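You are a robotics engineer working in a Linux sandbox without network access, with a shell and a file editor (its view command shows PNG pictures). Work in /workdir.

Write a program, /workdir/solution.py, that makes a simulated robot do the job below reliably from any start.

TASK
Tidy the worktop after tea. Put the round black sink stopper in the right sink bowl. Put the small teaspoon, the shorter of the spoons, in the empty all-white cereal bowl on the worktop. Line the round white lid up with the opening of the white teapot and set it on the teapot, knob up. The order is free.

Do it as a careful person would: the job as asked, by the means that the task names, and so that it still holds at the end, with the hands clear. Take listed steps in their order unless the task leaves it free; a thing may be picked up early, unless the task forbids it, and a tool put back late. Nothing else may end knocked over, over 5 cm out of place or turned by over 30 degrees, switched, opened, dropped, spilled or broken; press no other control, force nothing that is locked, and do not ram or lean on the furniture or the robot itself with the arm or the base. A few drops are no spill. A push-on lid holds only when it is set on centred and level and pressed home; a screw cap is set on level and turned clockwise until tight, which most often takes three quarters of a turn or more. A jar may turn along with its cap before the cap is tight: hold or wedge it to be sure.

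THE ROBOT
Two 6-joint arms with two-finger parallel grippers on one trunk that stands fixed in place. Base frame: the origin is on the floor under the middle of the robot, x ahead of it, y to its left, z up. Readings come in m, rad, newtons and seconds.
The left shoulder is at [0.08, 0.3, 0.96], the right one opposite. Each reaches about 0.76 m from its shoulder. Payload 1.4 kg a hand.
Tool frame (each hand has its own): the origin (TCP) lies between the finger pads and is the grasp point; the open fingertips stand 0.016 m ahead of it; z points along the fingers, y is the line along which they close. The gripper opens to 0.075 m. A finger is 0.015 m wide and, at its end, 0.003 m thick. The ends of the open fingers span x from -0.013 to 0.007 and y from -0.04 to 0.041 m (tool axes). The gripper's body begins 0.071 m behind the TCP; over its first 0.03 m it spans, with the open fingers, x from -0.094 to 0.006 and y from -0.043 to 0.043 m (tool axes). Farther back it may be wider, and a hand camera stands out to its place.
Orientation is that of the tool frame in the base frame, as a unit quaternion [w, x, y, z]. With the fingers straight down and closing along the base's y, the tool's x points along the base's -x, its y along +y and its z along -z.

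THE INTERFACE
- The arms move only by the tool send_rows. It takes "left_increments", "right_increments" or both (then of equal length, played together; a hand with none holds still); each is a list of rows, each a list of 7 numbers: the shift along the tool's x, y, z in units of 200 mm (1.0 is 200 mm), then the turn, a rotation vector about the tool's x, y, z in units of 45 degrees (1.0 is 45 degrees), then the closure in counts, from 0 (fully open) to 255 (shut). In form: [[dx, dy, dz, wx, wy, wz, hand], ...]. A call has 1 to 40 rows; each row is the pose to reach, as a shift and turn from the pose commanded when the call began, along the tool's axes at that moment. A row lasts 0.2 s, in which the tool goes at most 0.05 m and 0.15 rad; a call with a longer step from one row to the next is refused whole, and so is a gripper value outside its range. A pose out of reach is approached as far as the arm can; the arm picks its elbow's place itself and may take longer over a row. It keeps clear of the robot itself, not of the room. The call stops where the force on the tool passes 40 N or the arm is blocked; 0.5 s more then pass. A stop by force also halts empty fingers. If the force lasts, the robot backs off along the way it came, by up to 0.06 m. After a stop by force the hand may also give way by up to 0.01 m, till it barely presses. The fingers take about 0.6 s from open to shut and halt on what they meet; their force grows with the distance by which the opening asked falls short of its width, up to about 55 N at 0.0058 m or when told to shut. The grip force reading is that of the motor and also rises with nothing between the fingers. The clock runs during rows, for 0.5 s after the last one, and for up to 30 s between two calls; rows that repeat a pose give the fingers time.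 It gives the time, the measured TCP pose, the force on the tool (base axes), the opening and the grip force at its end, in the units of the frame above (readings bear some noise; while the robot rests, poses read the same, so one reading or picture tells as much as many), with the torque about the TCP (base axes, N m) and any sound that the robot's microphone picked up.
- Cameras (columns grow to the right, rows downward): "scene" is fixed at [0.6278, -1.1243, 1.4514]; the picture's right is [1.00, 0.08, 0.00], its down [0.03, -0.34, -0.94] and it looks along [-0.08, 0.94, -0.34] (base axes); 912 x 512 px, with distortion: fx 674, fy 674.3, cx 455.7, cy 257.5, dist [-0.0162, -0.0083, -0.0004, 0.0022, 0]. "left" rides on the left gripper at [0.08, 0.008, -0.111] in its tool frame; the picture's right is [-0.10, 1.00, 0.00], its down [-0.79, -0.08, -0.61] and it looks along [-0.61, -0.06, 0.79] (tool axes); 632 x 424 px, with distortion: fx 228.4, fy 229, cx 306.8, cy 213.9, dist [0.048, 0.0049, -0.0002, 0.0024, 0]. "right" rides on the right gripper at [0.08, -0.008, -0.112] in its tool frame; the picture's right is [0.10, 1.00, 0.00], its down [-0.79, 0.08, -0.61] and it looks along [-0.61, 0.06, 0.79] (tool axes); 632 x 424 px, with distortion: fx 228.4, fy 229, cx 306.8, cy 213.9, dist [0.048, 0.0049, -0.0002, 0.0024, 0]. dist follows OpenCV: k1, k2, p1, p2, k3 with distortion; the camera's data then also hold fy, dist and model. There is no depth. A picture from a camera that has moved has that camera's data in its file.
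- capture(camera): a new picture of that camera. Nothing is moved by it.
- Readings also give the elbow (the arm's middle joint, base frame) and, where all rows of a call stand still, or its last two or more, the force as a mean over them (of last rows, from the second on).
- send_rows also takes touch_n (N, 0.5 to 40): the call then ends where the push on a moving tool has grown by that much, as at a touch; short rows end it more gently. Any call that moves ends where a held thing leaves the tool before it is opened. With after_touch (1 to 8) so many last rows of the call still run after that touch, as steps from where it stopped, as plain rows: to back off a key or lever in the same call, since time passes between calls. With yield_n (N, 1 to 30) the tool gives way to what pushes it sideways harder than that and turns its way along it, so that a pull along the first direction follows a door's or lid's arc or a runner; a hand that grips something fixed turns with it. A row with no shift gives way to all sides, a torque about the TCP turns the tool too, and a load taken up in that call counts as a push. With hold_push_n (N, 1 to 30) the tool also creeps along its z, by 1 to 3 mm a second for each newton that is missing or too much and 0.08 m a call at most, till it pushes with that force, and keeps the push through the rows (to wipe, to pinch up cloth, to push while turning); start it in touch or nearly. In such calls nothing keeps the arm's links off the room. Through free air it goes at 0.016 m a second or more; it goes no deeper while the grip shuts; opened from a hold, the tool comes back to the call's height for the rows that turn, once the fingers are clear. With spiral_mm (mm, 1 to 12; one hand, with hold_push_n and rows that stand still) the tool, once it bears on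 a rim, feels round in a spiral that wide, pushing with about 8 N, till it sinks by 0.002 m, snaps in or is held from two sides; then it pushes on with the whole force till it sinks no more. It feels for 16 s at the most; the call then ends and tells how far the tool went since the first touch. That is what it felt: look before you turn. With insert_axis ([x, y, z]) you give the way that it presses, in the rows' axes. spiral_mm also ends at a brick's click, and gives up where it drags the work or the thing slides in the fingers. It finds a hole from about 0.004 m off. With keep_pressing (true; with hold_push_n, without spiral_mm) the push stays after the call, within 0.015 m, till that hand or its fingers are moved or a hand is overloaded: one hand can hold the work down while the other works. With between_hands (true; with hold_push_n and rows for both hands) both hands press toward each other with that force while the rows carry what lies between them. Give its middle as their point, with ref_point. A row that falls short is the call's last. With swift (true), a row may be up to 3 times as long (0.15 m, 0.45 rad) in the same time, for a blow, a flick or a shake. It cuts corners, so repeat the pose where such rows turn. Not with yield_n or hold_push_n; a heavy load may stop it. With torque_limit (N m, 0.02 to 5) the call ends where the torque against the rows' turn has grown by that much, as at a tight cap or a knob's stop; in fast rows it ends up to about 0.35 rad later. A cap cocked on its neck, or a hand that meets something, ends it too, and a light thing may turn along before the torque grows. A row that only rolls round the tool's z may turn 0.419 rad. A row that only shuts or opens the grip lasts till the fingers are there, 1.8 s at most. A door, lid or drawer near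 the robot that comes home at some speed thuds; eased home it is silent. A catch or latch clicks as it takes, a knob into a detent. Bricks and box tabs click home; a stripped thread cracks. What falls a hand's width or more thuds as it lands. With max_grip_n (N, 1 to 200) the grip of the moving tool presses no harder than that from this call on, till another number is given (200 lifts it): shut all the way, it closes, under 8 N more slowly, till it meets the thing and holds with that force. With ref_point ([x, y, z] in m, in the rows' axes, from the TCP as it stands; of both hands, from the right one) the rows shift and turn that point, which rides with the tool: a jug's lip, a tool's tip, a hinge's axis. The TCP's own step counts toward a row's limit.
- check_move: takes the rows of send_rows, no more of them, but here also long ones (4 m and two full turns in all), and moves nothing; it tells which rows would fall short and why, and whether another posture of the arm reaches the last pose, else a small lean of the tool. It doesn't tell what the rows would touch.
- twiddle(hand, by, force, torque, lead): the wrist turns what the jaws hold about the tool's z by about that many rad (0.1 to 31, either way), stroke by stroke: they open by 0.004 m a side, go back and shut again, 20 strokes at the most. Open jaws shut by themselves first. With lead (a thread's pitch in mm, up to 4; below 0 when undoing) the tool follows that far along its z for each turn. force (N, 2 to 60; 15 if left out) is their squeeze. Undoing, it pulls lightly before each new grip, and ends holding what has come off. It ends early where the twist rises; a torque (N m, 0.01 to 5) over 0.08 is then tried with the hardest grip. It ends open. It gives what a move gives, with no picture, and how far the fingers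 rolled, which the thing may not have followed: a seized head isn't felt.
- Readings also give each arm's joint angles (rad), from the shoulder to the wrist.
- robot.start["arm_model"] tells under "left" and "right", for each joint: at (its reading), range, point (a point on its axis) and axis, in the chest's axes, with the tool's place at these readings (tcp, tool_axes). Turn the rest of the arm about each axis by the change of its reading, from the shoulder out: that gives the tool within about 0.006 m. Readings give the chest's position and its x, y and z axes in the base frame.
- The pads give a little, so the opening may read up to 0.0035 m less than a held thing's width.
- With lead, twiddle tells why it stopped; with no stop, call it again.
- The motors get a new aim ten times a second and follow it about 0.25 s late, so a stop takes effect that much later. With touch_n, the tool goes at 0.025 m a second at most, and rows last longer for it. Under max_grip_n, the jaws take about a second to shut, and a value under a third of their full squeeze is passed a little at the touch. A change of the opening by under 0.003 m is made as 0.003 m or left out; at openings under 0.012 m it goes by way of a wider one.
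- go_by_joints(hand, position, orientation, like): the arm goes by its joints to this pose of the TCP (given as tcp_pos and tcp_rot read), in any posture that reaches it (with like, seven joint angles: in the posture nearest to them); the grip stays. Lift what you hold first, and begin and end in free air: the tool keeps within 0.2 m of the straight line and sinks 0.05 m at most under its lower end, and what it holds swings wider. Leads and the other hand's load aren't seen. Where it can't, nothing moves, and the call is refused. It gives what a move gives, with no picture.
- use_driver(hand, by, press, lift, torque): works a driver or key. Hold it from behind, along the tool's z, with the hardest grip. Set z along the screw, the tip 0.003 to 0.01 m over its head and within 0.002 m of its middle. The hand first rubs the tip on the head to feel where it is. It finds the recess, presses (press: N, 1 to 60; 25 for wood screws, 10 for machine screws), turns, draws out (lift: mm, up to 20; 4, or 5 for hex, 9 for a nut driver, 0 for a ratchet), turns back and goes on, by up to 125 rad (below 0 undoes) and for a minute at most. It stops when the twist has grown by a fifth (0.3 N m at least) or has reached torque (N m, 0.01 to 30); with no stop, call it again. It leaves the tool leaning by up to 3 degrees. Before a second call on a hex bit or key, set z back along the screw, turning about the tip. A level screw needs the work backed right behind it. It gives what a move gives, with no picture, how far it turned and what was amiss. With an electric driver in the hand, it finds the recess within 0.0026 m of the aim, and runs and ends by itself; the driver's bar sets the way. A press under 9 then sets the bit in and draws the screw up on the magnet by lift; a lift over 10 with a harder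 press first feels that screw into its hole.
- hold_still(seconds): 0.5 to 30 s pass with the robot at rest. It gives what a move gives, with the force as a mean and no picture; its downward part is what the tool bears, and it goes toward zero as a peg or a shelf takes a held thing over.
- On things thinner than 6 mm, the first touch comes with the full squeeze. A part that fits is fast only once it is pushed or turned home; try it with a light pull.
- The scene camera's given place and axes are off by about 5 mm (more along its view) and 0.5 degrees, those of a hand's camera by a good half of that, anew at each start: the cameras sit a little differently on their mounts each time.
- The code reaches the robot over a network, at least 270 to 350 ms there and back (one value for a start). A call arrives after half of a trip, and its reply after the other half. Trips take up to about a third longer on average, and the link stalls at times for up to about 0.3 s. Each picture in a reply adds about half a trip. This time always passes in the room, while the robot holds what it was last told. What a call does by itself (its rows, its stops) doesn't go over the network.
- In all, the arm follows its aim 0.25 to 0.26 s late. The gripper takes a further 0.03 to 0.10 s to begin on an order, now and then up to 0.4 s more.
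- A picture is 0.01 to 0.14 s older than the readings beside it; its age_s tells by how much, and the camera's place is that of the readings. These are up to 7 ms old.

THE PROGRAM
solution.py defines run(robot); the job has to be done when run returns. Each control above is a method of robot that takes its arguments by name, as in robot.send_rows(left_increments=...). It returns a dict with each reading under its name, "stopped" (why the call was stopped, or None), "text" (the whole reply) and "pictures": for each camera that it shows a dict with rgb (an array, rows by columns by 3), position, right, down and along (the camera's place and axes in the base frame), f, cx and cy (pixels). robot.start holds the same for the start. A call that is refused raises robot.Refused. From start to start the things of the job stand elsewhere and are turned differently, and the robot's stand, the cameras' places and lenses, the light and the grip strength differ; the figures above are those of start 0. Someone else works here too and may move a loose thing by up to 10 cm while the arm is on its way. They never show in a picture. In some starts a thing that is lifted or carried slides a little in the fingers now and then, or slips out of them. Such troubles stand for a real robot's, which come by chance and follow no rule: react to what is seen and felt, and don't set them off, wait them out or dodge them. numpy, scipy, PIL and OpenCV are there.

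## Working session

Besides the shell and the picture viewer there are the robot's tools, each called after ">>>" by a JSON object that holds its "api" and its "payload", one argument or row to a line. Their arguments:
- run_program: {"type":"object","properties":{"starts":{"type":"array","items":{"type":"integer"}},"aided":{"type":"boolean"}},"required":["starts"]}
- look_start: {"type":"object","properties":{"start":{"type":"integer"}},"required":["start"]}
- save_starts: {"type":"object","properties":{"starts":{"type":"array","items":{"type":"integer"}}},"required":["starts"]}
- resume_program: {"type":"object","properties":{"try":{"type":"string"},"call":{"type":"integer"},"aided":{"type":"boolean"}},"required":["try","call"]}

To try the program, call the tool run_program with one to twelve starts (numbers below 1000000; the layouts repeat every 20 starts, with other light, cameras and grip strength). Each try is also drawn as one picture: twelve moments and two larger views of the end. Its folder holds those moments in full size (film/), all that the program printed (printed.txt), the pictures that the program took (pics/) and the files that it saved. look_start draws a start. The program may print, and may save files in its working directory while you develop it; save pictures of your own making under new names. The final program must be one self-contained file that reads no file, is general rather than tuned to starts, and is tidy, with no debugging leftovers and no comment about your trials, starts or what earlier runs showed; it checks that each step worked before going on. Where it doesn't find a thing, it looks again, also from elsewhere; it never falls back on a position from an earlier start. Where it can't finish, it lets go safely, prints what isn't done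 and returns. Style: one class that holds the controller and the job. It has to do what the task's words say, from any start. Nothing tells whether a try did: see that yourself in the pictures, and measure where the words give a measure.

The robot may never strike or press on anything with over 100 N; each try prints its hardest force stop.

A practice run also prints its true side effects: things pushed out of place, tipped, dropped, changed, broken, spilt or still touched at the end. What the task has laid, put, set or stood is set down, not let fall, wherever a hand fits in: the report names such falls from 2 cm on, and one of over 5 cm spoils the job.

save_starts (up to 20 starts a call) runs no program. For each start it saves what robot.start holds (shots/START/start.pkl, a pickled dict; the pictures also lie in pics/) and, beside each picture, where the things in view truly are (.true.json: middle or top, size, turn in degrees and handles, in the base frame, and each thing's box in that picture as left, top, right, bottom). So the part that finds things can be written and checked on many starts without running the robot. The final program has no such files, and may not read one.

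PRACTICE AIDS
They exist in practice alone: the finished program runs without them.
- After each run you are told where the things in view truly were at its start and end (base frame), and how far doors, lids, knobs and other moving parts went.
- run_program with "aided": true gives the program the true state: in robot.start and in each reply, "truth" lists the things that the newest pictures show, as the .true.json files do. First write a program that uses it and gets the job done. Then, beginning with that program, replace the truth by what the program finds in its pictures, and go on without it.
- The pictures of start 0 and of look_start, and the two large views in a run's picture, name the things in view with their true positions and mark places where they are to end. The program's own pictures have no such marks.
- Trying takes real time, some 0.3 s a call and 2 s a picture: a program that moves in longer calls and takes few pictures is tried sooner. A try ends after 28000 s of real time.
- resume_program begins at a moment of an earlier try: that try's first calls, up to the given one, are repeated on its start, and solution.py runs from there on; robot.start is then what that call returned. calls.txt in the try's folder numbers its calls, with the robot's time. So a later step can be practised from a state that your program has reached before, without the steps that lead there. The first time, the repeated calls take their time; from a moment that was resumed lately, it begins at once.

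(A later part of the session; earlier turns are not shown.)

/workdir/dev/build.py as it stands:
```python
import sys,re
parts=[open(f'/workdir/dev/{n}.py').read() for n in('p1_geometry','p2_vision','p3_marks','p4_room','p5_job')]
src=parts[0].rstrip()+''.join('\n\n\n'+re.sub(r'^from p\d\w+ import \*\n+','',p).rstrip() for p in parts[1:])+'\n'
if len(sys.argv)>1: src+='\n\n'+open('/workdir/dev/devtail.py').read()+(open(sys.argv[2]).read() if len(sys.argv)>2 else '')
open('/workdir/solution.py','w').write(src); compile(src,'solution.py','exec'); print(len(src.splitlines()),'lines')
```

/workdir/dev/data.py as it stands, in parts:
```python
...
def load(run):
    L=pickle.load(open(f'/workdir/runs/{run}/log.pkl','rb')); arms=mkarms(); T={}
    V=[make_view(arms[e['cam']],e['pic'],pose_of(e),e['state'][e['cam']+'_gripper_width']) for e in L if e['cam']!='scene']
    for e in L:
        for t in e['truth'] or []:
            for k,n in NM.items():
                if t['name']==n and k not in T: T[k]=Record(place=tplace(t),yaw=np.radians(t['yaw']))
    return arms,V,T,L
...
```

>>> {"api": "run_program", "payload": {
  "starts": [3030],
  "aided": true
}}

```text
start 3030: the program ran to its end; ended at 372 s after 171 calls; force stops 0; side effects: none; picture: runs/032_start3030/film.png
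truly, at the start (base frame, m): sink stopper middle [0.421, 0.276, 0.918], turned -163.0 degrees; teaspoon middle [0.452, -0.228, 0.917], turned -119.0 degrees; cereal bowl middle [0.646, -0.27, 0.944], turned 82.0 degrees; teapot lid middle [0.445, -0.005, 0.93], turned -161.0 degrees; teapot middle [0.739, -0.061, 0.969], turned 176.0 degrees; dishwasher program dial middle [0.39, -0.271, 0.777], turned to 0.0 degrees (shut 0.0, open 240.0); dishwasher start button middle [0.399, -0.549, 0.771], slid to -0.0 (shut 0.0, open 0.002); dirty mug middle [0.53, -0.568, 0.957], turned -90.0 degrees; white bowl middle [0.587, 0.565, 0.723], turned -90.0 degrees; right sink cupboard door middle [0.411, 0.169, 0.495], turned to 0.0 degrees (shut 0.0, open 100.0); dishwasher door middle [0.436, -0.311, 0.467], turned to -0.0 degrees (shut 0.0, open 88.0); dirty fork middle [0.672, -0.54, 0.921], turned -86.0 degrees
truly, at the end (base frame, m): sink stopper middle [0.599, 0.188, 0.694], turned -165.0 degrees; right sink bowl top [0.675, 0.227, 0.686], turned -90.0 degrees; teaspoon middle [0.675, -0.266, 0.957], turned -165.0 degrees; cereal bowl middle [0.646, -0.27, 0.944], turned 82.0 degrees; teapot lid middle [0.737, -0.06, 1.039], turned -145.0 degrees; teapot middle [0.739, -0.061, 0.969], turned 176.0 degrees; dishwasher program dial middle [0.39, -0.271, 0.777], turned to 0.0 degrees (shut 0.0, open 240.0); dirty mug middle [0.53, -0.568, 0.957], turned -90.0 degrees; dishwasher power button middle [0.399, -0.213, 0.771], slid to -0.0 (shut 0.0, open 0.002); dishwasher start button middle [0.399, -0.549, 0.771], slid to -0.0 (shut 0.0, open 0.002); dirty mug middle [0.51, -0.718, 0.957], turned -90.0 degrees
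truly, parts that move: dishwasher program dial turns from 0 (shut) to 240 (open) degrees: 0 at the start, 0 to 0 on the way, 0 at the end; dishwasher start button slides from 0 (shut) to 2 (open) mm: -0 at the start, -0 to -0 on the way, -0 at the end; right sink cupboard door turns from 0 (shut) to 100 (open) degrees: 0 at the start, 0 to 0 on the way, 0 at the end; dishwasher door turns from 0 (shut) to 88 (open) degrees: -0 at the start, -0 to -0 on the way, -0 at the end; disposer button slides from 0 (shut) to 6 (open) mm: -0 at the start, -0 to -0 on the way, -0 at the end; dishwasher power button slides from 0 (shut) to 2 (open) mm: -0 at the start, -0 to -0 on the way, -0 at the end; tap spout turns from -50 (shut) to 50 (open) degrees: 50 at the start, 50 to 50 on the way, 50 at the end; soap pump slides from 0 (shut) to 14 (open) mm: -0 at the start, -0 to -0 on the way, -0 at the end
Trouble: stopped in row 10 (right hand): the held thing left the tool; the commanded pose is now the measured one.
Trouble: the lid is not on the teapot yet.
Done.
```

```bash
cd /workdir; cat runs/032_start3030/trace.txt | cut -c1-150 | tail -42
```

```text
[28] survey 8 [0.672 0.225] teapot e[-2,-4,1] yaw1 | bowl e[-3,-4,0] | lid e[-3,-3,0] | stopper e[-2,-1,0] yaw-2 | spoon e[-5,-2,0] yaw-2
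[30] look #8 l stopper e[-1,-5,0] yaw-2 q0.79 d0.21
[33] look #9 l stopper e[-1,-3,0] yaw-2 q0.71 d0.19
[45] lower 12 [0.1,-0.2,2.4] push [ -1   0 -15] F [ 4  0 10]
[46] grip 0.0023
[58] lower 9 [1.8,-0.4,31.3] push [ -9   1 -20] F [-8  2  6]
   [63] TRUTH sink stopper [0.421, 0.276, 0.918] -> [0.599, 0.188, 0.694] -165.0 0
      dish q0.96 [-4.4,-3.6,2.1] tilt0.6
[67] look #11 r spoon e[-6,-5,0] yaw0 q0.67 d0.20
[70] look #12 r spoon e[-5,-5,0] yaw1 q0.57 d0.17
[83] lower 13 [0.8,0.1,1.6] push [ -4   0 -13] F [ 2 -1  7]
[84] grip 0.0053
[88] look #13 r bowl e[-4,-12,1] q0.89 d0.26
[91] look #14 r bowl e[-3,-10,1] q0.99 d0.16
[107] lower 15 [0.3,-0.0,1.0] push [ -1   0 -14] F [-3  0  2]
   [112] TRUTH teaspoon [0.673, -0.265, 1.019] -> [0.675, -0.266, 0.957] -165.0 34
[112] look #15 r bowl e[-3,-8,0] q0.84 d0.25
      filled True s0.87
[114] look #16 r lid e[-3,-1,3] q0.84 d0.19
[127] lower 11 [-0.8,0.2,-1.4] push [ 0 -1 -5] F [0 1 1]
[128] grip 0.0186
   [129] STOP tidy/bring_lid/take/rise/follow/follow/play stopped in row 10 (right hand): the held thing left the tool; the commanded pose is now the 
[130] FAIL Trouble: stopped in row 10 (right hand): the held thing left the tool; the commanded pose is now the measured one.
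[133] FAIL Trouble: the lid is not on the teapot yet.
[135] look #17 r lid e[-2,-2,3] q0.86 d0.20
[147] lower 10 [-0.8,0.5,-0.0] push [ 0 -1 -4] F [ 0 -1  2]
[148] grip 0.0186
[152] lid in hand #18 [0.5,0.0,-2.2] pitch-8 roll-0
      rim q0.71 [0.4,-5.0,1.0] tilt0.4
[154] lid in hand #19 [-0.4,-0.4,0.3] pitch-8 roll-0
[163] lower 9 [1.9,0.6,10.1] push [ -2  -3 -18] F [-3  0  0]
   [168] TRUTH teapot lid [0.732, -0.062, 1.067] -> [0.737, -0.06, 1.039] -145.0 0
      seam q0.92 [3.1,0.5,0.3] tilt0.8
[171] end 371.7 cpu 29 pics 21
```

```bash
cd /workdir/dev; python build.py; cp ../solution.py ../solution_clean_v4.py; cd ..; awk 'length>139' solution.py; python - <<'E'
import ast,re,collections
src=open('solution.py').read(); t=ast.parse(src)
names=[n.name for n in ast.walk(t) if isinstance(n,ast.FunctionDef)]+[x.id for n in t.body if isinstance(n,ast.Assign) for y in n.targets for x in ast.walk(y) if isinstance(x,ast.Name)]+[a.asname or a.name for n in t.body if isinstance(n,(ast.Import,ast.ImportFrom)) for a in n.names]
print([n for n in set(names) if len(re.findall(r'\b'+n+r'\b',src))<2])
print([n.name for n in t.body if isinstance(n,ast.ClassDef)], [k for k,v in collections.Counter(n.name for n in t.body if isinstance(n,ast.FunctionDef)).items() if v>1])
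E
python -m pyflakes solution.py 2>&1 | head; grep -n -i -E "trial|earlier|debug|start [0-9]|truth|open\(" solution.py
```

```text
1520 lines
['__init__']
['Tidier'] []
python3.13: No module named pyflakes
315:            trials = change + 2e-4 * np.eye(7, 6, -1)
316:            points = contour(name, view, place + trials[:, :3], Rotation.from_rotvec(trials[:, 3:]).as_matrix() @ rot)[0]
344:            trials = place + size * grid(*[[0, -1, 1]] * 3)
345:            place = trials[contrast(name, view, mask, size, trials, rot)[0].mean(-1).argmax()]
465:        trials = poses[:, None] + size * grid(*[[-1, 0, 1]] * 3) * [0.004, 0.004, 0.08]
466:        scores = match(trials.reshape(-1, 3)).reshape(len(poses), -1)
467:        poses = trials[np.arange(len(poses)), scores.argmax(1)]
```

>>> {"api": "run_program", "payload": {
  "starts": [5000,5021,5042,5063,5084,5105,5126,5147,5168,5189]
}}

```text
start 5000: the program ran to its end; ended at 361 s after 163 calls; force stops 0; side effects: none; picture: runs/033_start5000/film.png
truly, at the start (base frame, m): sink stopper middle [0.427, 0.199, 0.918], turned 68.0 degrees; teaspoon middle [0.532, -0.207, 0.917], turned -73.0 degrees; cereal bowl middle [0.7, -0.18, 0.944], turned -90.0 degrees; teapot lid middle [0.436, -0.019, 0.93], turned -46.0 degrees; teapot middle [0.696, -0.01, 0.969], turned 0.0 degrees; dishwasher program dial middle [0.39, -0.221, 0.777], turned to 0.0 degrees (shut 0.0, open 240.0); dishwasher power button middle [0.399, -0.163, 0.771], slid to -0.0 (shut 0.0, open 0.002); dishwasher start button middle [0.399, -0.499, 0.771], slid to -0.0 (shut 0.0, open 0.002); dirty mug middle [0.53, -0.518, 0.957], turned -90.0 degrees; right sink cupboard door middle [0.411, 0.219, 0.495], turned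 to 0.0 degrees (shut 0.0, open 100.0); dirty fork middle [0.672, -0.49, 0.921], turned -86.0 degrees; dishwasher door middle [0.436, -0.261, 0.467], turned to -0.0 degrees (shut 0.0, open 88.0)
truly, at the end (base frame, m): sink stopper middle [0.601, 0.278, 0.694], turned 180.0 degrees; right sink bowl top [0.675, 0.277, 0.686], turned -90.0 degrees; teaspoon middle [0.727, -0.177, 0.958], turned -153.0 degrees; cereal bowl middle [0.7, -0.18, 0.944], turned -90.0 degrees; teapot lid middle [0.699, -0.011, 1.039], turned -50.0 degrees; teapot middle [0.696, -0.01, 0.969], turned 0.0 degrees; dirty mug middle [0.53, -0.518, 0.957], turned -90.0 degrees; dishwasher start button middle [0.399, -0.499, 0.771], slid to -0.0 (shut 0.0, open 0.002); dishwasher program dial middle [0.39, -0.221, 0.777], turned to 0.0 degrees (shut 0.0, open 240.0); dishwasher power button middle [0.399, -0.163, 0.771], slid to -0.0 (shut 0.0, open 0.002); dirty mug middle [0.51, -0.668, 0.957], turned -90.0 degrees
truly, parts that move: dishwasher program dial turns from 0 (shut) to 240 (open) degrees: 0 at the start, 0 to 0 on the way, 0 at the end; dishwasher power button slides from 0 (shut) to 2 (open) mm: -0 at the start, -0 to -0 on the way, -0 at the end; dishwasher start button slides from 0 (shut) to 2 (open) mm: -0 at the start, -0 to -0 on the way, -0 at the end; right sink cupboard door turns from 0 (shut) to 100 (open) degrees: 0 at the start, 0 to 0 on the way, 0 at the end; dishwasher door turns from 0 (shut) to 88 (open) degrees: -0 at the start, -0 to -0 on the way, -0 at the end; tap spout turns from -50 (shut) to 50 (open) degrees: 50 at the start, 50 to 50 on the way, 50 at the end; soap pump slides from 0 (shut) to 14 (open) mm: -0 at the start, -0 to -0 on the way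, -0 at the end; soap pump collar turns from 0 (shut) to 70 (open) degrees: 0 at the start, 0 to 0 on the way, 0 at the end
Trouble: stopped in row 11 (right hand): the held thing left the tool; the commanded pose is now the measured one.
Trouble: the lid is not on the teapot yet.
Done.

start 5021: the program ran to its end; ended at 322 s after 142 calls; force stops 0; side effects: none; picture: runs/033_start5021/film.png
truly, at the start (base frame, m): sink stopper middle [0.387, 0.188, 0.918], turned 49.0 degrees; teaspoon middle [0.398, -0.267, 0.917], turned 45.0 degrees; cereal bowl middle [0.583, -0.292, 0.944], turned -44.0 degrees; teapot lid middle [0.417, -0.08, 0.93], turned 56.0 degrees; teapot middle [0.646, -0.06, 0.969], turned 0.0 degrees; dirty mug middle [0.48, -0.568, 0.957], turned -90.0 degrees; dishwasher start button middle [0.349, -0.549, 0.771], slid to -0.0 (shut 0.0, open 0.002); dishwasher program dial middle [0.34, -0.271, 0.777], turned to 0.0 degrees (shut 0.0, open 240.0); dirty mug middle [0.46, -0.718, 0.957], turned -90.0 degrees; dishwasher power button middle [0.349, -0.213, 0.771], slid to -0.0 (shut 0.0, open 0.002); dirty fork middle [0.622, -0.54, 0.921], turned -86.0 degrees
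truly, at the end (base frame, m): sink stopper middle [0.541, 0.186, 0.694], turned 16.0 degrees; right sink bowl top [0.625, 0.227, 0.686], turned -90.0 degrees; teaspoon middle [0.593, -0.225, 0.957], turned 36.0 degrees; cereal bowl middle [0.618, -0.21, 0.944], turned -44.0 degrees; teapot lid middle [0.65, -0.061, 1.039], turned 91.0 degrees; teapot middle [0.647, -0.06, 0.969], turned 1.0 degrees; dirty mug middle [0.48, -0.568, 0.957], turned -90.0 degrees; dishwasher program dial middle [0.34, -0.271, 0.777], turned to 0.0 degrees (shut 0.0, open 240.0); dishwasher power button middle [0.349, -0.213, 0.771], slid to -0.0 (shut 0.0, open 0.002); dishwasher start button middle [0.349, -0.549, 0.771], slid to -0.0 (shut 0.0, open 0.002); dirty mug middle [0.46, -0.718, 0.957], turned -90.0 degrees; dirty fork middle [0.622, -0.54, 0.921], turned -86.0 degrees
truly, parts that move: dishwasher start button slides from 0 (shut) to 2 (open) mm: -0 at the start, -0 to -0 on the way, -0 at the end; dishwasher program dial turns from 0 (shut) to 240 (open) degrees: 0 at the start, 0 to 0 on the way, 0 at the end; dishwasher power button slides from 0 (shut) to 2 (open) mm: -0 at the start, -0 to -0 on the way, -0 at the end; disposer button slides from 0 (shut) to 6 (open) mm: -0 at the start, -0 to -0 on the way, -0 at the end; tap spout turns from -50 (shut) to 50 (open) degrees: 50 at the start, 50 to 50 on the way, 50 at the end; tap lever turns from 0 (shut) to 30 (open) degrees: 0 at the start, 0 to 0 on the way, 0 at the end; soap pump slides from 0 (shut) to 14 (open) mm: -0 at the start, -0 to -0 on the way, -0 at the end; soap pump collar turns from 0 (shut) to 70 (open) degrees: 0 at the start, 0 to 0 on the way, 0 at the end
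Done.

start 5042: the program ran to its end; ended at 366 s after 168 calls; force stops 0; side effects: none; picture: runs/033_start5042/film.png
truly, at the start (base frame, m): sink stopper middle [0.432, 0.053, 0.918], turned -115.0 degrees; teaspoon middle [0.53, -0.291, 0.917], turned 86.0 degrees; cereal bowl middle [0.7, -0.28, 0.944], turned -90.0 degrees; teapot lid middle [0.424, -0.09, 0.93], turned 57.0 degrees; teapot middle [0.709, -0.091, 0.969], turned -177.0 degrees; dishwasher program dial middle [0.39, -0.321, 0.777], turned to 0.0 degrees (shut 0.0, open 240.0); dishwasher power button middle [0.399, -0.263, 0.771], slid to -0.0 (shut 0.0, open 0.002); dishwasher start button middle [0.399, -0.599, 0.771], slid to -0.0 (shut 0.0, open 0.002); dirty mug middle [0.53, -0.618, 0.957], turned -90.0 degrees; left sink cupboard door middle [0.411, 0.473, 0.495], turned to 0.0 degrees (shut 0.0, open 88.0); dishwasher door middle [0.436, -0.361, 0.467], turned to -0.0 degrees (shut 0.0, open 88.0); right sink cupboard door middle [0.411, 0.119, 0.495], turned to 0.0 degrees (shut 0.0, open 100.0)
truly, at the end (base frame, m): sink stopper middle [0.606, 0.136, 0.694], turned -167.0 degrees; right sink bowl top [0.675, 0.177, 0.686], turned -90.0 degrees; teaspoon middle [0.728, -0.274, 0.957], turned 174.0 degrees; cereal bowl middle [0.7, -0.28, 0.944], turned -90.0 degrees; teapot lid middle [0.706, -0.094, 1.039], turned 105.0 degrees; teapot middle [0.709, -0.091, 0.969], turned -177.0 degrees; dishwasher program dial middle [0.39, -0.321, 0.777], turned to 0.0 degrees (shut 0.0, open 240.0); dishwasher power button middle [0.399, -0.263, 0.771], slid to -0.0 (shut 0.0, open 0.002); dirty mug middle [0.53, -0.618, 0.957], turned -90.0 degrees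; dishwasher start button middle [0.399, -0.599, 0.771], slid to -0.0 (shut 0.0, open 0.002)
truly, parts that move: dishwasher program dial turns from 0 (shut) to 240 (open) degrees: 0 at the start, 0 to 0 on the way, 0 at the end; dishwasher power button slides from 0 (shut) to 2 (open) mm: -0 at the start, -0 to -0 on the way, -0 at the end; dishwasher start button slides from 0 (shut) to 2 (open) mm: -0 at the start, -0 to -0 on the way, -0 at the end; left sink cupboard door turns from 0 (shut) to 88 (open) degrees: 0 at the start, 0 to 0 on the way, 0 at the end; dishwasher door turns from 0 (shut) to 88 (open) degrees: -0 at the start, -0 to -0 on the way, -0 at the end; right sink cupboard door turns from 0 (shut) to 100 (open) degrees: 0 at the start, 0 to 0 on the way, 0 at the end; tap spout turns from -50 (shut) to 50 (open) degrees: 50 at the start, 50 to 50 on the way, 50 at the end; tap lever turns from 0 (shut) to 30 (open) degrees: 0 at the start, 0 to 0 on the way, 0 at the end
Trouble: stopped in row 9 (right hand): the held thing left the tool; the commanded pose is now the measured one.
Trouble: the spoon does not show in the bowl.
Done.

start 5063: the program ran to its end; ended at 356 s after 162 calls; force stops 0; side effects: none; picture: runs/033_start5063/film.png
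truly, at the start (base frame, m): sink stopper middle [0.367, 0.234, 0.918], turned 175.0 degrees; teaspoon middle [0.428, -0.215, 0.917], turned -113.0 degrees; cereal bowl middle [0.586, -0.308, 0.944], turned -143.0 degrees; teapot lid middle [0.408, 0.067, 0.93], turned -133.0 degrees; teapot middle [0.709, -0.071, 0.969], turned -2.0 degrees; dirty mug middle [0.48, -0.568, 0.957], turned -90.0 degrees; dishwasher start button middle [0.349, -0.549, 0.771], slid to -0.0 (shut 0.0, open 0.002); dishwasher program dial middle [0.34, -0.271, 0.777], turned to 0.0 degrees (shut 0.0, open 240.0); dirty mug middle [0.46, -0.718, 0.957], turned -90.0 degrees; dishwasher power button middle [0.349, -0.213, 0.771], slid to -0.0 (shut 0.0, open 0.002); dirty fork middle [0.622, -0.54, 0.921], turned -86.0 degrees
truly, at the end (base frame, m): sink stopper middle [0.54, 0.229, 0.694], turned -180.0 degrees; right sink bowl top [0.625, 0.227, 0.686], turned -90.0 degrees; teaspoon middle [0.611, -0.294, 0.957], turned -148.0 degrees; cereal bowl middle [0.586, -0.308, 0.944], turned -143.0 degrees; teapot lid middle [0.714, -0.071, 1.039], turned -120.0 degrees; teapot middle [0.709, -0.071, 0.969], turned -1.0 degrees; dirty mug middle [0.48, -0.568, 0.957], turned -90.0 degrees; dishwasher program dial middle [0.34, -0.271, 0.777], turned to 0.0 degrees (shut 0.0, open 240.0); dishwasher power button middle [0.349, -0.213, 0.771], slid to -0.0 (shut 0.0, open 0.002); dishwasher start button middle [0.349, -0.549, 0.771], slid to -0.0 (shut 0.0, open 0.002); dirty mug middle [0.46, -0.718, 0.957], turned -90.0 degrees; dirty fork middle [0.622, -0.54, 0.921], turned -86.0 degrees
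truly, parts that move: dishwasher start button slides from 0 (shut) to 2 (open) mm: -0 at the start, -0 to -0 on the way, -0 at the end; dishwasher program dial turns from 0 (shut) to 240 (open) degrees: 0 at the start, 0 to 0 on the way, 0 at the end; dishwasher power button slides from 0 (shut) to 2 (open) mm: -0 at the start, -0 to -0 on the way, -0 at the end; disposer button slides from 0 (shut) to 6 (open) mm: -0 at the start, -0 to -0 on the way, -0 at the end; tap spout turns from -50 (shut) to 50 (open) degrees: 50 at the start, 50 to 50 on the way, 50 at the end; tap lever turns from 0 (shut) to 30 (open) degrees: 0 at the start, 0 to 0 on the way, 0 at the end; soap pump slides from 0 (shut) to 14 (open) mm: -0 at the start, -0 to -0 on the way, -0 at the end; soap pump collar turns from 0 (shut) to 70 (open) degrees: 0 at the start, 0 to 0 on the way, 0 at the end
Trouble: stopped in row 5 (right hand): the held thing left the tool; the commanded pose is now the measured one.
Trouble: the lid is not on the teapot yet.
Done.

start 5084: the program ran to its end; ended at 324 s after 144 calls; force stops 0; side effects: none; picture: runs/033_start5084/film.png
truly, at the start (base frame, m): sink stopper middle [0.444, 0.302, 0.918], turned 108.0 degrees; teaspoon middle [0.432, -0.146, 0.917], turned 127.0 degrees; cereal bowl middle [0.614, -0.223, 0.944], turned -94.0 degrees; teapot lid middle [0.451, 0.028, 0.93], turned -98.0 degrees; teapot middle [0.696, -0.01, 0.969], turned 0.0 degrees; dishwasher program dial middle [0.39, -0.221, 0.777], turned to 0.0 degrees (shut 0.0, open 240.0); dishwasher power button middle [0.399, -0.163, 0.771], slid to -0.0 (shut 0.0, open 0.002); dishwasher start button middle [0.399, -0.499, 0.771], slid to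 -0.0 (shut 0.0, open 0.002); dirty mug middle [0.53, -0.518, 0.957], turned -90.0 degrees; right sink cupboard door middle [0.411, 0.219, 0.495], turned to 0.0 degrees (shut 0.0, open 100.0); dirty mug middle [0.51, -0.668, 0.957], turned -90.0 degrees; dirty fork middle [0.672, -0.49, 0.921], turned -86.0 degrees; dishwasher door middle [0.436, -0.261, 0.467], turned to -0.0 degrees (shut 0.0, open 88.0)
truly, at the end (base frame, m): sink stopper middle [0.589, 0.319, 0.694], turned 165.0 degrees; right sink bowl top [0.675, 0.277, 0.686], turned -90.0 degrees; teaspoon middle [0.644, -0.237, 0.958], turned 150.0 degrees; cereal bowl middle [0.614, -0.223, 0.944], turned -94.0 degrees; teapot lid middle [0.701, -0.011, 1.039], turned -54.0 degrees; teapot middle [0.696, -0.01, 0.969], turned 0.0 degrees; dirty mug middle [0.53, -0.518, 0.957], turned -90.0 degrees; dishwasher program dial middle [0.39, -0.221, 0.777], turned to 0.0 degrees (shut 0.0, open 240.0); dishwasher start button middle [0.399, -0.499, 0.771], slid to -0.0 (shut 0.0, open 0.002); dishwasher power button middle [0.399, -0.163, 0.771], slid to -0.0 (shut 0.0, open 0.002); dirty mug middle [0.51, -0.668, 0.957], turned -90.0 degrees
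truly, parts that move: dishwasher program dial turns from 0 (shut) to 240 (open) degrees: 0 at the start, 0 to 0 on the way, 0 at the end; dishwasher power button slides from 0 (shut) to 2 (open) mm: -0 at the start, -0 to -0 on the way, -0 at the end; dishwasher start button slides from 0 (shut) to 2 (open) mm: -0 at the start, -0 to -0 on the way, -0 at the end; right sink cupboard door turns from 0 (shut) to 100 (open) degrees: 0 at the start, 0 to 0 on the way, 0 at the end; dishwasher door turns from 0 (shut) to 88 (open) degrees: -0 at the start, -0 to -0 on the way, -0 at the end; tap spout turns from -50 (shut) to 50 (open) degrees: 50 at the start, 50 to 50 on the way, 50 at the end; tap heat knob turns from 0 (shut) to 60 (open) degrees: 0 at the start, 0 to 0 on the way, 0 at the end; soap pump slides from 0 (shut) to 14 (open) mm: -0 at the start, -0 to -0 on the way, -0 at the end
Done.

start 5105: the program ran to its end; ended at 316 s after 144 calls; force stops 0; side effects: none; picture: runs/033_start5105/film.png
truly, at the start (base frame, m): sink stopper middle [0.437, 0.317, 0.918], turned 91.0 degrees; teaspoon middle [0.448, -0.159, 0.917], turned -9.0 degrees; cereal bowl middle [0.622, -0.221, 0.944], turned -100.0 degrees; teapot lid middle [0.416, -0.055, 0.93], turned 91.0 degrees; teapot middle [0.696, -0.01, 0.969], turned 0.0 degrees; dishwasher program dial middle [0.39, -0.221, 0.777], turned to 0.0 degrees (shut 0.0, open 240.0); dishwasher power button middle [0.399, -0.163, 0.771], slid to -0.0 (shut 0.0, open 0.002); dishwasher start button middle [0.399, -0.499, 0.771], slid to -0.0 (shut 0.0, open 0.002); dirty mug middle [0.53, -0.518, 0.957], turned -90.0 degrees; left sink cupboard door middle [0.411, 0.573, 0.495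], turned to 0.0 degrees (shut 0.0, open 88.0); dirty mug middle [0.51, -0.668, 0.957], turned -90.0 degrees; dirty fork middle [0.672, -0.49, 0.921], turned -86.0 degrees; dishwasher door middle [0.436, -0.261, 0.467], turned to -0.0 degrees (shut 0.0, open 88.0)
truly, at the end (base frame, m): sink stopper middle [0.594, 0.235, 0.694], turned 17.0 degrees; right sink bowl top [0.675, 0.277, 0.686], turned -90.0 degrees; teaspoon middle [0.593, -0.221, 0.957], turned 0.0 degrees; cereal bowl middle [0.622, -0.221, 0.944], turned -100.0 degrees; teapot lid middle [0.701, -0.012, 1.039], turned 71.0 degrees; teapot middle [0.697, -0.01, 0.969], turned 0.0 degrees; dirty mug middle [0.53, -0.518, 0.957], turned -90.0 degrees; dishwasher program dial middle [0.39, -0.221, 0.777], turned to 0.0 degrees (shut 0.0, open 240.0); dishwasher start button middle [0.399, -0.499, 0.771], slid to -0.0 (shut 0.0, open 0.002); dishwasher power button middle [0.399, -0.163, 0.771], slid to -0.0 (shut 0.0, open 0.002); dirty mug middle [0.51, -0.668, 0.957], turned -90.0 degrees
truly, parts that move: dishwasher program dial turns from 0 (shut) to 240 (open) degrees: 0 at the start, 0 to 0 on the way, 0 at the end; dishwasher power button slides from 0 (shut) to 2 (open) mm: -0 at the start, -0 to -0 on the way, -0 at the end; dishwasher start button slides from 0 (shut) to 2 (open) mm: -0 at the start, -0 to -0 on the way, -0 at the end; left sink cupboard door turns from 0 (shut) to 88 (open) degrees: 0 at the start, 0 to 0 on the way, 0 at the end; dishwasher door turns from 0 (shut) to 88 (open) degrees: -0 at the start, -0 to -0 on the way, -0 at the end; tap spout turns from -50 (shut) to 50 (open) degrees: 50 at the start, 50 to 50 on the way, 50 at the end; right sink cupboard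 door turns from 0 (shut) to 100 (open) degrees: 0 at the start, 0 to 0 on the way, 0 at the end; tap lever turns from 0 (shut) to 30 (open) degrees: 0 at the start, 0 to 0 on the way, 0 at the end
Done.

start 5126: the program ran to its end; ended at 333 s after 151 calls; force stops 0; side effects: none; picture: runs/033_start5126/film.png
truly, at the start (base frame, m): sink stopper middle [0.479, 0.287, 0.918], turned 57.0 degrees; teaspoon middle [0.472, -0.263, 0.917], turned -74.0 degrees; cereal bowl middle [0.689, -0.246, 0.944], turned 85.0 degrees; teapot lid middle [0.526, 0.014, 0.93], turned 163.0 degrees; teapot middle [0.739, -0.027, 0.969], turned -12.0 degrees; dishwasher program dial middle [0.44, -0.271, 0.777], turned to 0.0 degrees (shut 0.0, open 240.0); dishwasher power button middle [0.449, -0.213, 0.771], slid to -0.0 (shut 0.0, open 0.002); dishwasher start button middle [0.449, -0.549, 0.771], slid to -0.0 (shut 0.0, open 0.002); dirty mug middle [0.58, -0.568, 0.957], turned -90.0 degrees; right sink cupboard door middle [0.461, 0.169, 0.495], turned to 0.0 degrees (shut 0.0, open 100.0)
truly, at the end (base frame, m): sink stopper middle [0.654, 0.192, 0.694], turned 17.0 degrees; right sink bowl top [0.725, 0.227, 0.686], turned -90.0 degrees; teaspoon middle [0.718, -0.246, 0.957], turned -160.0 degrees; cereal bowl middle [0.689, -0.246, 0.944], turned 85.0 degrees; teapot lid middle [0.743, -0.029, 1.039], turned -177.0 degrees; teapot middle [0.739, -0.027, 0.969], turned -12.0 degrees; dishwasher program dial middle [0.44, -0.271, 0.777], turned to 0.0 degrees (shut 0.0, open 240.0); dishwasher power button middle [0.449, -0.213, 0.771], slid to -0.0 (shut 0.0, open 0.002); dirty mug middle [0.58, -0.568, 0.957], turned -90.0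 degrees; dishwasher start button middle [0.449, -0.549, 0.771], slid to -0.0 (shut 0.0, open 0.002)
truly, parts that move: dishwasher program dial turns from 0 (shut) to 240 (open) degrees: 0 at the start, 0 to 0 on the way, 0 at the end; dishwasher power button slides from 0 (shut) to 2 (open) mm: -0 at the start, -0 to -0 on the way, -0 at the end; dishwasher start button slides from 0 (shut) to 2 (open) mm: -0 at the start, -0 to -0 on the way, -0 at the end; right sink cupboard door turns from 0 (shut) to 100 (open) degrees: 0 at the start, 0 to 0 on the way, 0 at the end; tap lever turns from 0 (shut) to 30 (open) degrees: 0 at the start, 0 to 0 on the way, 0 at the end; soap pump slides from 0 (shut) to 14 (open) mm: -0 at the start, -0 to -0 on the way, -0 at the end; tap heat knob turns from 0 (shut) to 60 (open) degrees: 0 at the start, 0 to 0 on the way, 0 at the end; soap pump collar turns from 0 (shut) to 70 (open) degrees: 0 at the start, 0 to 0 on the way, 0 at the end
Done.

start 5147: the program ran to its end; ended at 318 s after 143 calls; force stops 0; side effects: none; picture: runs/033_start5147/film.png
truly, at the start (base frame, m): sink stopper middle [0.428, 0.187, 0.918], turned -79.0 degrees; right sink bowl top [0.675, 0.277, 0.686], turned -90.0 degrees; teaspoon middle [0.487, -0.265, 0.917], turned -145.0 degrees; cereal bowl middle [0.657, -0.191, 0.944], turned 5.0 degrees; teapot lid middle [0.429, -0.001, 0.93], turned 54.0 degrees; teapot middle [0.688, 0.022, 0.969], turned 9.0 degrees; dishwasher program dial middle [0.39, -0.221, 0.777], turned to 0.0 degrees (shut 0.0, open 240.0); dishwasher power button middle [0.399, -0.163, 0.771], slid to -0.0 (shut 0.0, open 0.002); dishwasher start button middle [0.399, -0.499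, 0.771], slid to -0.0 (shut 0.0, open 0.002); dirty mug middle [0.53, -0.518, 0.957], turned -90.0 degrees; right sink cupboard door middle [0.411, 0.219, 0.495], turned to 0.0 degrees (shut 0.0, open 100.0); dirty mug middle [0.51, -0.668, 0.957], turned -90.0 degrees; dirty fork middle [0.672, -0.49, 0.921], turned -86.0 degrees; dishwasher door middle [0.436, -0.261, 0.467], turned to -0.0 degrees (shut 0.0, open 88.0)
truly, at the end (base frame, m): sink stopper middle [0.587, 0.317, 0.694], turned -15.0 degrees; right sink bowl top [0.675, 0.277, 0.686], turned -90.0 degrees; teaspoon middle [0.694, -0.181, 0.96], turned -166.0 degrees; cereal bowl middle [0.657, -0.191, 0.944], turned 5.0 degrees; teapot lid middle [0.694, 0.022, 1.039], turned 98.0 degrees; teapot middle [0.688, 0.022, 0.969], turned 9.0 degrees; dirty mug middle [0.53, -0.518, 0.957], turned -90.0 degrees; dishwasher program dial middle [0.39, -0.221, 0.777], turned to 0.0 degrees (shut 0.0, open 240.0); dishwasher start button middle [0.399, -0.499, 0.771], slid to -0.0 (shut 0.0, open 0.002); dishwasher power button middle [0.399, -0.163, 0.771], slid to -0.0 (shut 0.0, open 0.002); dirty mug middle [0.51, -0.668, 0.957], turned -90.0 degrees
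truly, parts that move: dishwasher program dial turns from 0 (shut) to 240 (open) degrees: 0 at the start, 0 to 0 on the way, 0 at the end; dishwasher power button slides from 0 (shut) to 2 (open) mm: -0 at the start, -0 to -0 on the way, -0 at the end; dishwasher start button slides from 0 (shut) to 2 (open) mm: -0 at the start, -0 to -0 on the way, -0 at the end; right sink cupboard door turns from 0 (shut) to 100 (open) degrees: 0 at the start, 0 to 0 on the way, 0 at the end; dishwasher door turns from 0 (shut) to 88 (open) degrees: -0 at the start, -0 to -0 on the way, -0 at the end; tap spout turns from -50 (shut) to 50 (open) degrees: 50 at the start, 50 to 50 on the way, 50 at the end; soap pump slides from 0 (shut) to 14 (open) mm: -0 at the start, -0 to -0 on the way, -0 at the end; soap pump collar turns from 0 (shut) to 70 (open) degrees: 0 at the start, 0 to 0 on the way, 0 at the end
Done.

start 5168: the program ran to its end; ended at 624 s after 274 calls; force stops 0; side effects: none; picture: runs/033_start5168/film.png
truly, at the start (base frame, m): sink stopper middle [0.431, 0.184, 0.918], turned 134.0 degrees; teaspoon middle [0.515, -0.164, 0.917], turned -92.0 degrees; cereal bowl middle [0.66, -0.201, 0.944], turned 94.0 degrees; teapot lid middle [0.457, -0.025, 0.93], turned 9.0 degrees; teapot middle [0.696, -0.01, 0.969], turned 0.0 degrees; dishwasher program dial middle [0.39, -0.221, 0.777], turned to 0.0 degrees (shut 0.0, open 240.0); dishwasher power button middle [0.399, -0.163, 0.771], slid to -0.0 (shut 0.0, open 0.002); dishwasher start button middle [0.399, -0.499, 0.771], slid to -0.0 (shut 0.0, open 0.002); dirty mug middle [0.53, -0.518, 0.957], turned -90.0 degrees; right sink cupboard door middle [0.411, 0.219, 0.495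], turned to 0.0 degrees (shut 0.0, open 100.0); dirty fork middle [0.672, -0.49, 0.921], turned -86.0 degrees; dishwasher door middle [0.436, -0.261, 0.467], turned to -0.0 degrees (shut 0.0, open 88.0)
truly, at the end (base frame, m): sink stopper middle [0.597, 0.313, 0.694], turned 165.0 degrees; right sink bowl top [0.675, 0.277, 0.686], turned -90.0 degrees; teaspoon middle [0.689, -0.201, 0.957], turned -161.0 degrees; cereal bowl middle [0.66, -0.201, 0.944], turned 94.0 degrees; teapot lid middle [0.751, -0.055, 1.039], turned 2.0 degrees; teapot middle [0.75, -0.057, 0.969], turned 0.0 degrees; dirty mug middle [0.53, -0.518, 0.957], turned -90.0 degrees; dishwasher start button middle [0.399, -0.499, 0.771], slid to -0.0 (shut 0.0, open 0.002); dishwasher program dial middle [0.39, -0.221, 0.777], turned to 0.0 degrees (shut 0.0, open 240.0); dishwasher power button middle [0.399, -0.163, 0.771], slid to -0.0 (shut 0.0, open 0.002); dirty mug middle [0.51, -0.668, 0.957], turned -90.0 degrees
truly, parts that move: dishwasher program dial turns from 0 (shut) to 240 (open) degrees: 0 at the start, 0 to 0 on the way, 0 at the end; dishwasher power button slides from 0 (shut) to 2 (open) mm: -0 at the start, -0 to -0 on the way, -0 at the end; dishwasher start button slides from 0 (shut) to 2 (open) mm: -0 at the start, -0 to -0 on the way, -0 at the end; right sink cupboard door turns from 0 (shut) to 100 (open) degrees: 0 at the start, 0 to 0 on the way, 0 at the end; dishwasher door turns from 0 (shut) to 88 (open) degrees: -0 at the start, -0 to -0 on the way, -0 at the end; tap spout turns from -50 (shut) to 50 (open) degrees: 50 at the start, 50 to 50 on the way, 50 at the end; soap pump slides from 0 (shut) to 14 (open) mm: -0 at the start, -0 to -0 on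 the way, -0 at the end; soap pump collar turns from 0 (shut) to 70 (open) degrees: 0 at the start, 0 to 0 on the way, 0 at the end
Trouble: the place for the lid is out of reach.
Trouble: the lid is not on the teapot yet.
Trouble: the place for the lid is out of reach.
Trouble: the lid is not on the teapot yet.
Done.

start 5189: the program ran to its end; ended at 382 s after 171 calls; force stops 0; side effects: none; picture: runs/033_start5189/film.png
truly, at the start (base frame, m): sink stopper middle [0.368, 0.083, 0.918], turned -172.0 degrees; teaspoon middle [0.393, -0.267, 0.917], turned -166.0 degrees; cereal bowl middle [0.585, -0.313, 0.944], turned -59.0 degrees; teapot lid middle [0.368, -0.164, 0.93], turned 89.0 degrees; teapot middle [0.642, -0.069, 0.969], turned -5.0 degrees; dirty mug middle [0.48, -0.618, 0.957], turned -90.0 degrees; dishwasher program dial middle [0.34, -0.321, 0.777], turned to 0.0 degrees (shut 0.0, open 240.0); dishwasher start button middle [0.349, -0.599, 0.771], slid to -0.0 (shut 0.0, open 0.002); dishwasher power button middle [0.349, -0.263, 0.771], slid to -0.0 (shut 0.0, open 0.002); dirty mug middle [0.46, -0.768, 0.957], turned -90.0 degrees; dirty fork middle [0.622, -0.59, 0.921], turned -86.0 degrees; white bowl middle [0.537, 0.515, 0.723], turned -90.0 degrees
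truly, at the end (base frame, m): sink stopper middle [0.536, 0.136, 0.694], turned -164.0 degrees; teaspoon middle [0.614, -0.294, 0.959], turned -153.0 degrees; cereal bowl middle [0.585, -0.313, 0.944], turned -59.0 degrees; teapot lid middle [0.645, -0.069, 1.039], turned 101.0 degrees; teapot middle [0.642, -0.069, 0.969], turned -5.0 degrees; dishwasher program dial middle [0.34, -0.321, 0.777], turned to 0.0 degrees (shut 0.0, open 240.0); dishwasher power button middle [0.349, -0.263, 0.771], slid to -0.0 (shut 0.0, open 0.002); dirty mug middle [0.48, -0.618, 0.957], turned -90.0 degrees; dishwasher start button middle [0.349, -0.599, 0.771], slid to -0.0 (shut 0.0, open 0.002); dirty mug middle [0.46, -0.768, 0.957], turned -90.0 degrees
truly, parts that move: dishwasher program dial turns from 0 (shut) to 240 (open) degrees: 0 at the start, 0 to 0 on the way, 0 at the end; dishwasher start button slides from 0 (shut) to 2 (open) mm: -0 at the start, -0 to -0 on the way, -0 at the end; dishwasher power button slides from 0 (shut) to 2 (open) mm: -0 at the start, -0 to -0 on the way, -0 at the end; disposer button slides from 0 (shut) to 6 (open) mm: -0 at the start, -0 to -0 on the way, -0 at the end; tap spout turns from -50 (shut) to 50 (open) degrees: 50 at the start, 50 to 50 on the way, 50 at the end; tap lever turns from 0 (shut) to 30 (open) degrees: 0 at the start, 0 to 0 on the way, 0 at the end; soap pump slides from 0 (shut) to 14 (open) mm: -0 at the start, -0 to -0 on the way, -0 at the end; tap heat knob turns from 0 (shut) to 60 (open) degrees: 0 at the start, 0 to 0 on the way, 0 at the end
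Trouble: stopped in row 8 (left hand): the held thing left the tool; the commanded pose is now the measured one.
Trouble: the lid is not on the teapot yet.
Done.
```

```bash
cd /workdir; ls runs/033_start5168; ls runs/033_start5168/pics | wc -l; cut -c1-160 runs/033_start5168/calls.txt | sed -n '100,112p'; cat dev/ends.py
```

```text
calls.txt
film
film.png
pics
printed.txt
solution.py
98
100 225.4 s send_rows
101 228.4 s send_rows
102 231.1 s send_rows
103 235.3 s send_rows
104 235.6 s capture
105 239.8 s send_rows
106 240.1 s capture
107 241.9 s send_rows
108 245.3 s send_rows
109 247.2 s send_rows
110 249.0 s send_rows
111 250.8 s send_rows
112 252.6 s send_rows
# python ends.py run [starts] : the program's own check pictures (stopper, spoon, lid) of each try
from t14 import *
import glob,json,sys
rows=[]
def crop(f,j,p,half):
    v=Record(pos=np.array(j['position']),axes=np.array([j['right'],j['down'],j['along']]),dist=j['dist'],fx=j['f'],fy=j['fy'],cx=j['cx'],cy=j['cy'])
    c=project(v,p); h=half*v.fx/((p-v.pos)@v.axes[2]); im=cv2.imread(f); k=70/h
    M=np.array([[-k,0,70+k*c[0]],[0,-k,70+k*c[1]]]); return cv2.warpAffine(im,M,(140,140),flags=cv2.INTER_CUBIC)
for d in sorted(glob.glob(f'/workdir/runs/{int(sys.argv[1]):03d}_start*')):
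    s=int(d.split('start')[-1]); J=world(s%20)
    if sys.argv[2:] and str(s) not in sys.argv[2:]: continue
    P=[(f,json.load(open(f[:-3]+'json'))) for f in sorted(glob.glob(d+'/pics/*.png')) if 'scene' not in f]
    if len(P)<12: continue
    def last(test,at=None): return [x for x in P if test(np.array(x[1]['position'])) and (at is None or unit(at-x[1]['position'])@x[1]['along']>.62)][-1]
    b=J.things['bowl'].place; t=J.things['teapot'].place; k=J.sink
    a=last(lambda p:np.linalg.norm((p-k)[:2])<.17 and p[2]<1.0)
    e=last(lambda p:unit(p-b)[2]>.7 and np.linalg.norm(p-b)<.36 and np.linalg.norm((p-b)[:2])<.2,b)
    ims=[(255*(crop(*a,np.array([k[0]-.07,k[1],.69]),.12)/255)**.6).astype(np.uint8),crop(*e,b+.04*UP,.11),crop(*P[-1],t+.115*UP,.07)]
    im=np.hstack(ims); cv2.putText(im,str(s),(2,14),0,.5,(0,255,255),1); rows.append(np.pad(im,((2,2),(4,4),(0,0))))
while len(rows)%3: rows.append(0*rows[0])
cv2.imwrite('m.png',np.vstack([np.hstack(rows[i:i+3]) for i in range(0,len(rows),3)]))
```

View /workdir/runs/033_start5168/film.png

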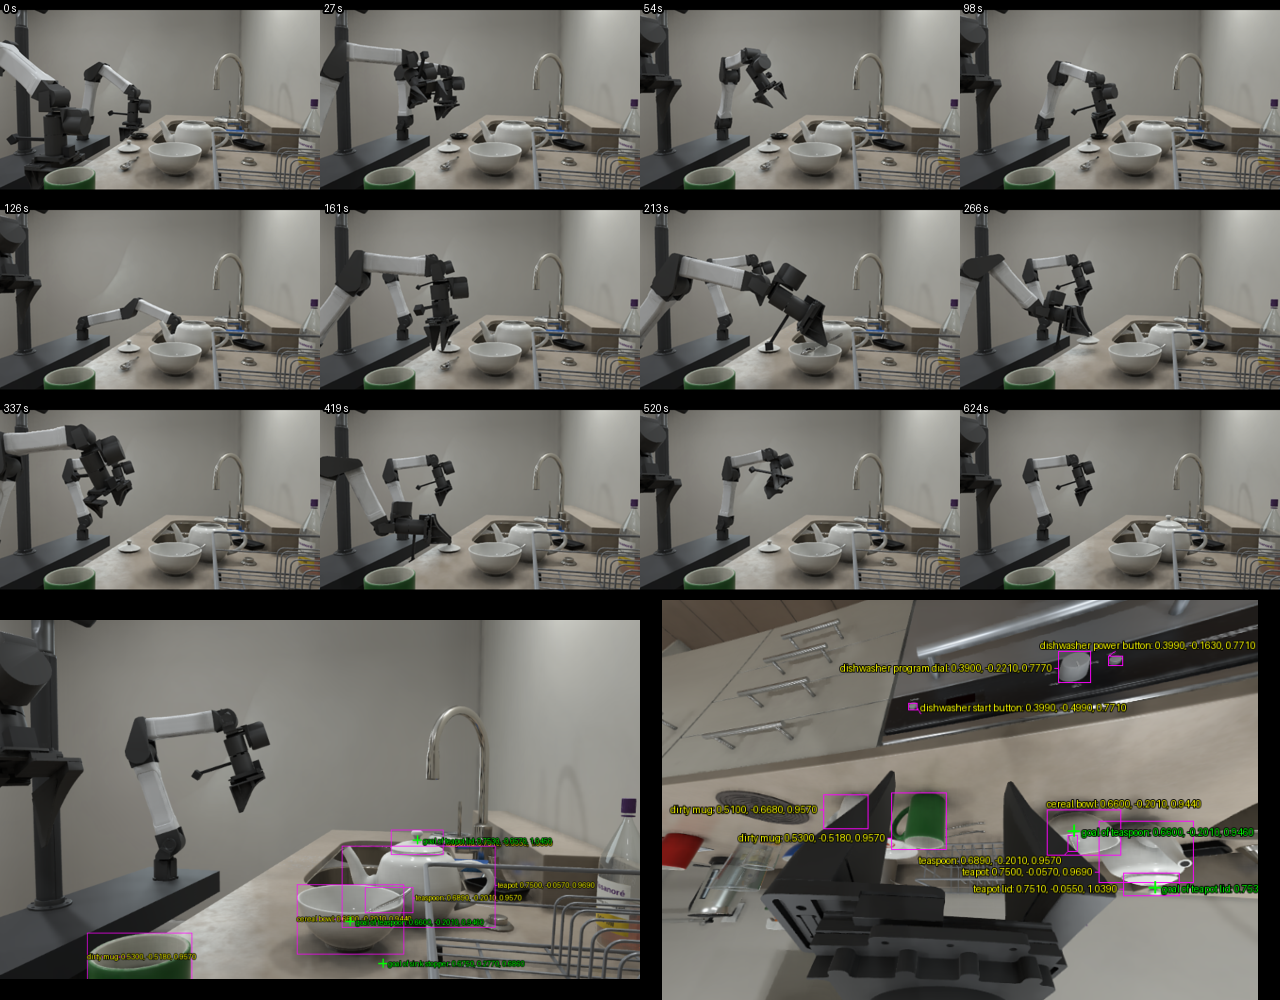

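```bash
cd /workdir/dev; python - <<'E'
import glob,json,cv2,numpy as np
fs=[f for f in sorted(glob.glob('../runs/033_start5168/pics/*.png')) if 'scene' not in f]
print([f.split('/')[-1][:-4] for f in fs])
sel=fs[18:]
ims=[]
for f in sel:
    j=json.load(open(f[:-3]+'json')); im=cv2.resize(cv2.imread(f),None,fx=.4,fy=.4,interpolation=cv2.INTER_AREA)[::-1,::-1].copy(); cv2.putText(im,f.split('/')[-1][:-4],(2,12),0,.45,(0,255,255),1); ims.append(im)
while len(ims)%6: ims.append(0*ims[0])
cv2.imwrite('m.png',np.vstack([np.hstack(ims[i:i+6]) for i in range(0,len(ims),6)]))
E
grep capture ../runs/033_start5168/calls.txt | awk '{printf "%s@%s ",$1,$2}'
```

```text
['000_left', '000_right', '005_right', '009_right', '013_right', '017_right', '022_left', '026_left', '030_left', '034_left', '040_left', '043_left', '079_left', '084_right', '089_right', '108_right', '112_right', '130_right', '133_right', '151_right', '154_right', '157_right', '175_right', '177_right', '180_right', '184_right', '187_right', '192_left', '195_left', '198_left', '202_left', '206_right', '208_right', '229_right', '249_right', '251_right', '254_right', '258_right', '261_right', '265_left', '269_left', '272_left', '275_left', '280_right', '283_right', '300_right', '302_right', '315_right']
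4@6.6 7@13.4 10@20.4 13@26.9 17@36.8 20@43.6 23@50.5 26@57.0 30@86.5 33@90.6 61@146.9 65@159.0 69@165.5 85@197.3 88@204.1 104@235.6 106@240.1 122@272.8 125@278.4 127@281.7 143@319.6 145@326.9 148@333.8 151@340.7 154@347.3 158@357.7 161@364.6 164@371.7 167@378.3 171@391.9 173@398.1 192@438.1 210@477.9 212@485.9 215@492.7 218@499.6 221@506.2 225@516.5 228@523.2 231@530.2 234@536.8 238@550.1 241@557.6 257@591.4 259@594.2 271@616.5 
```

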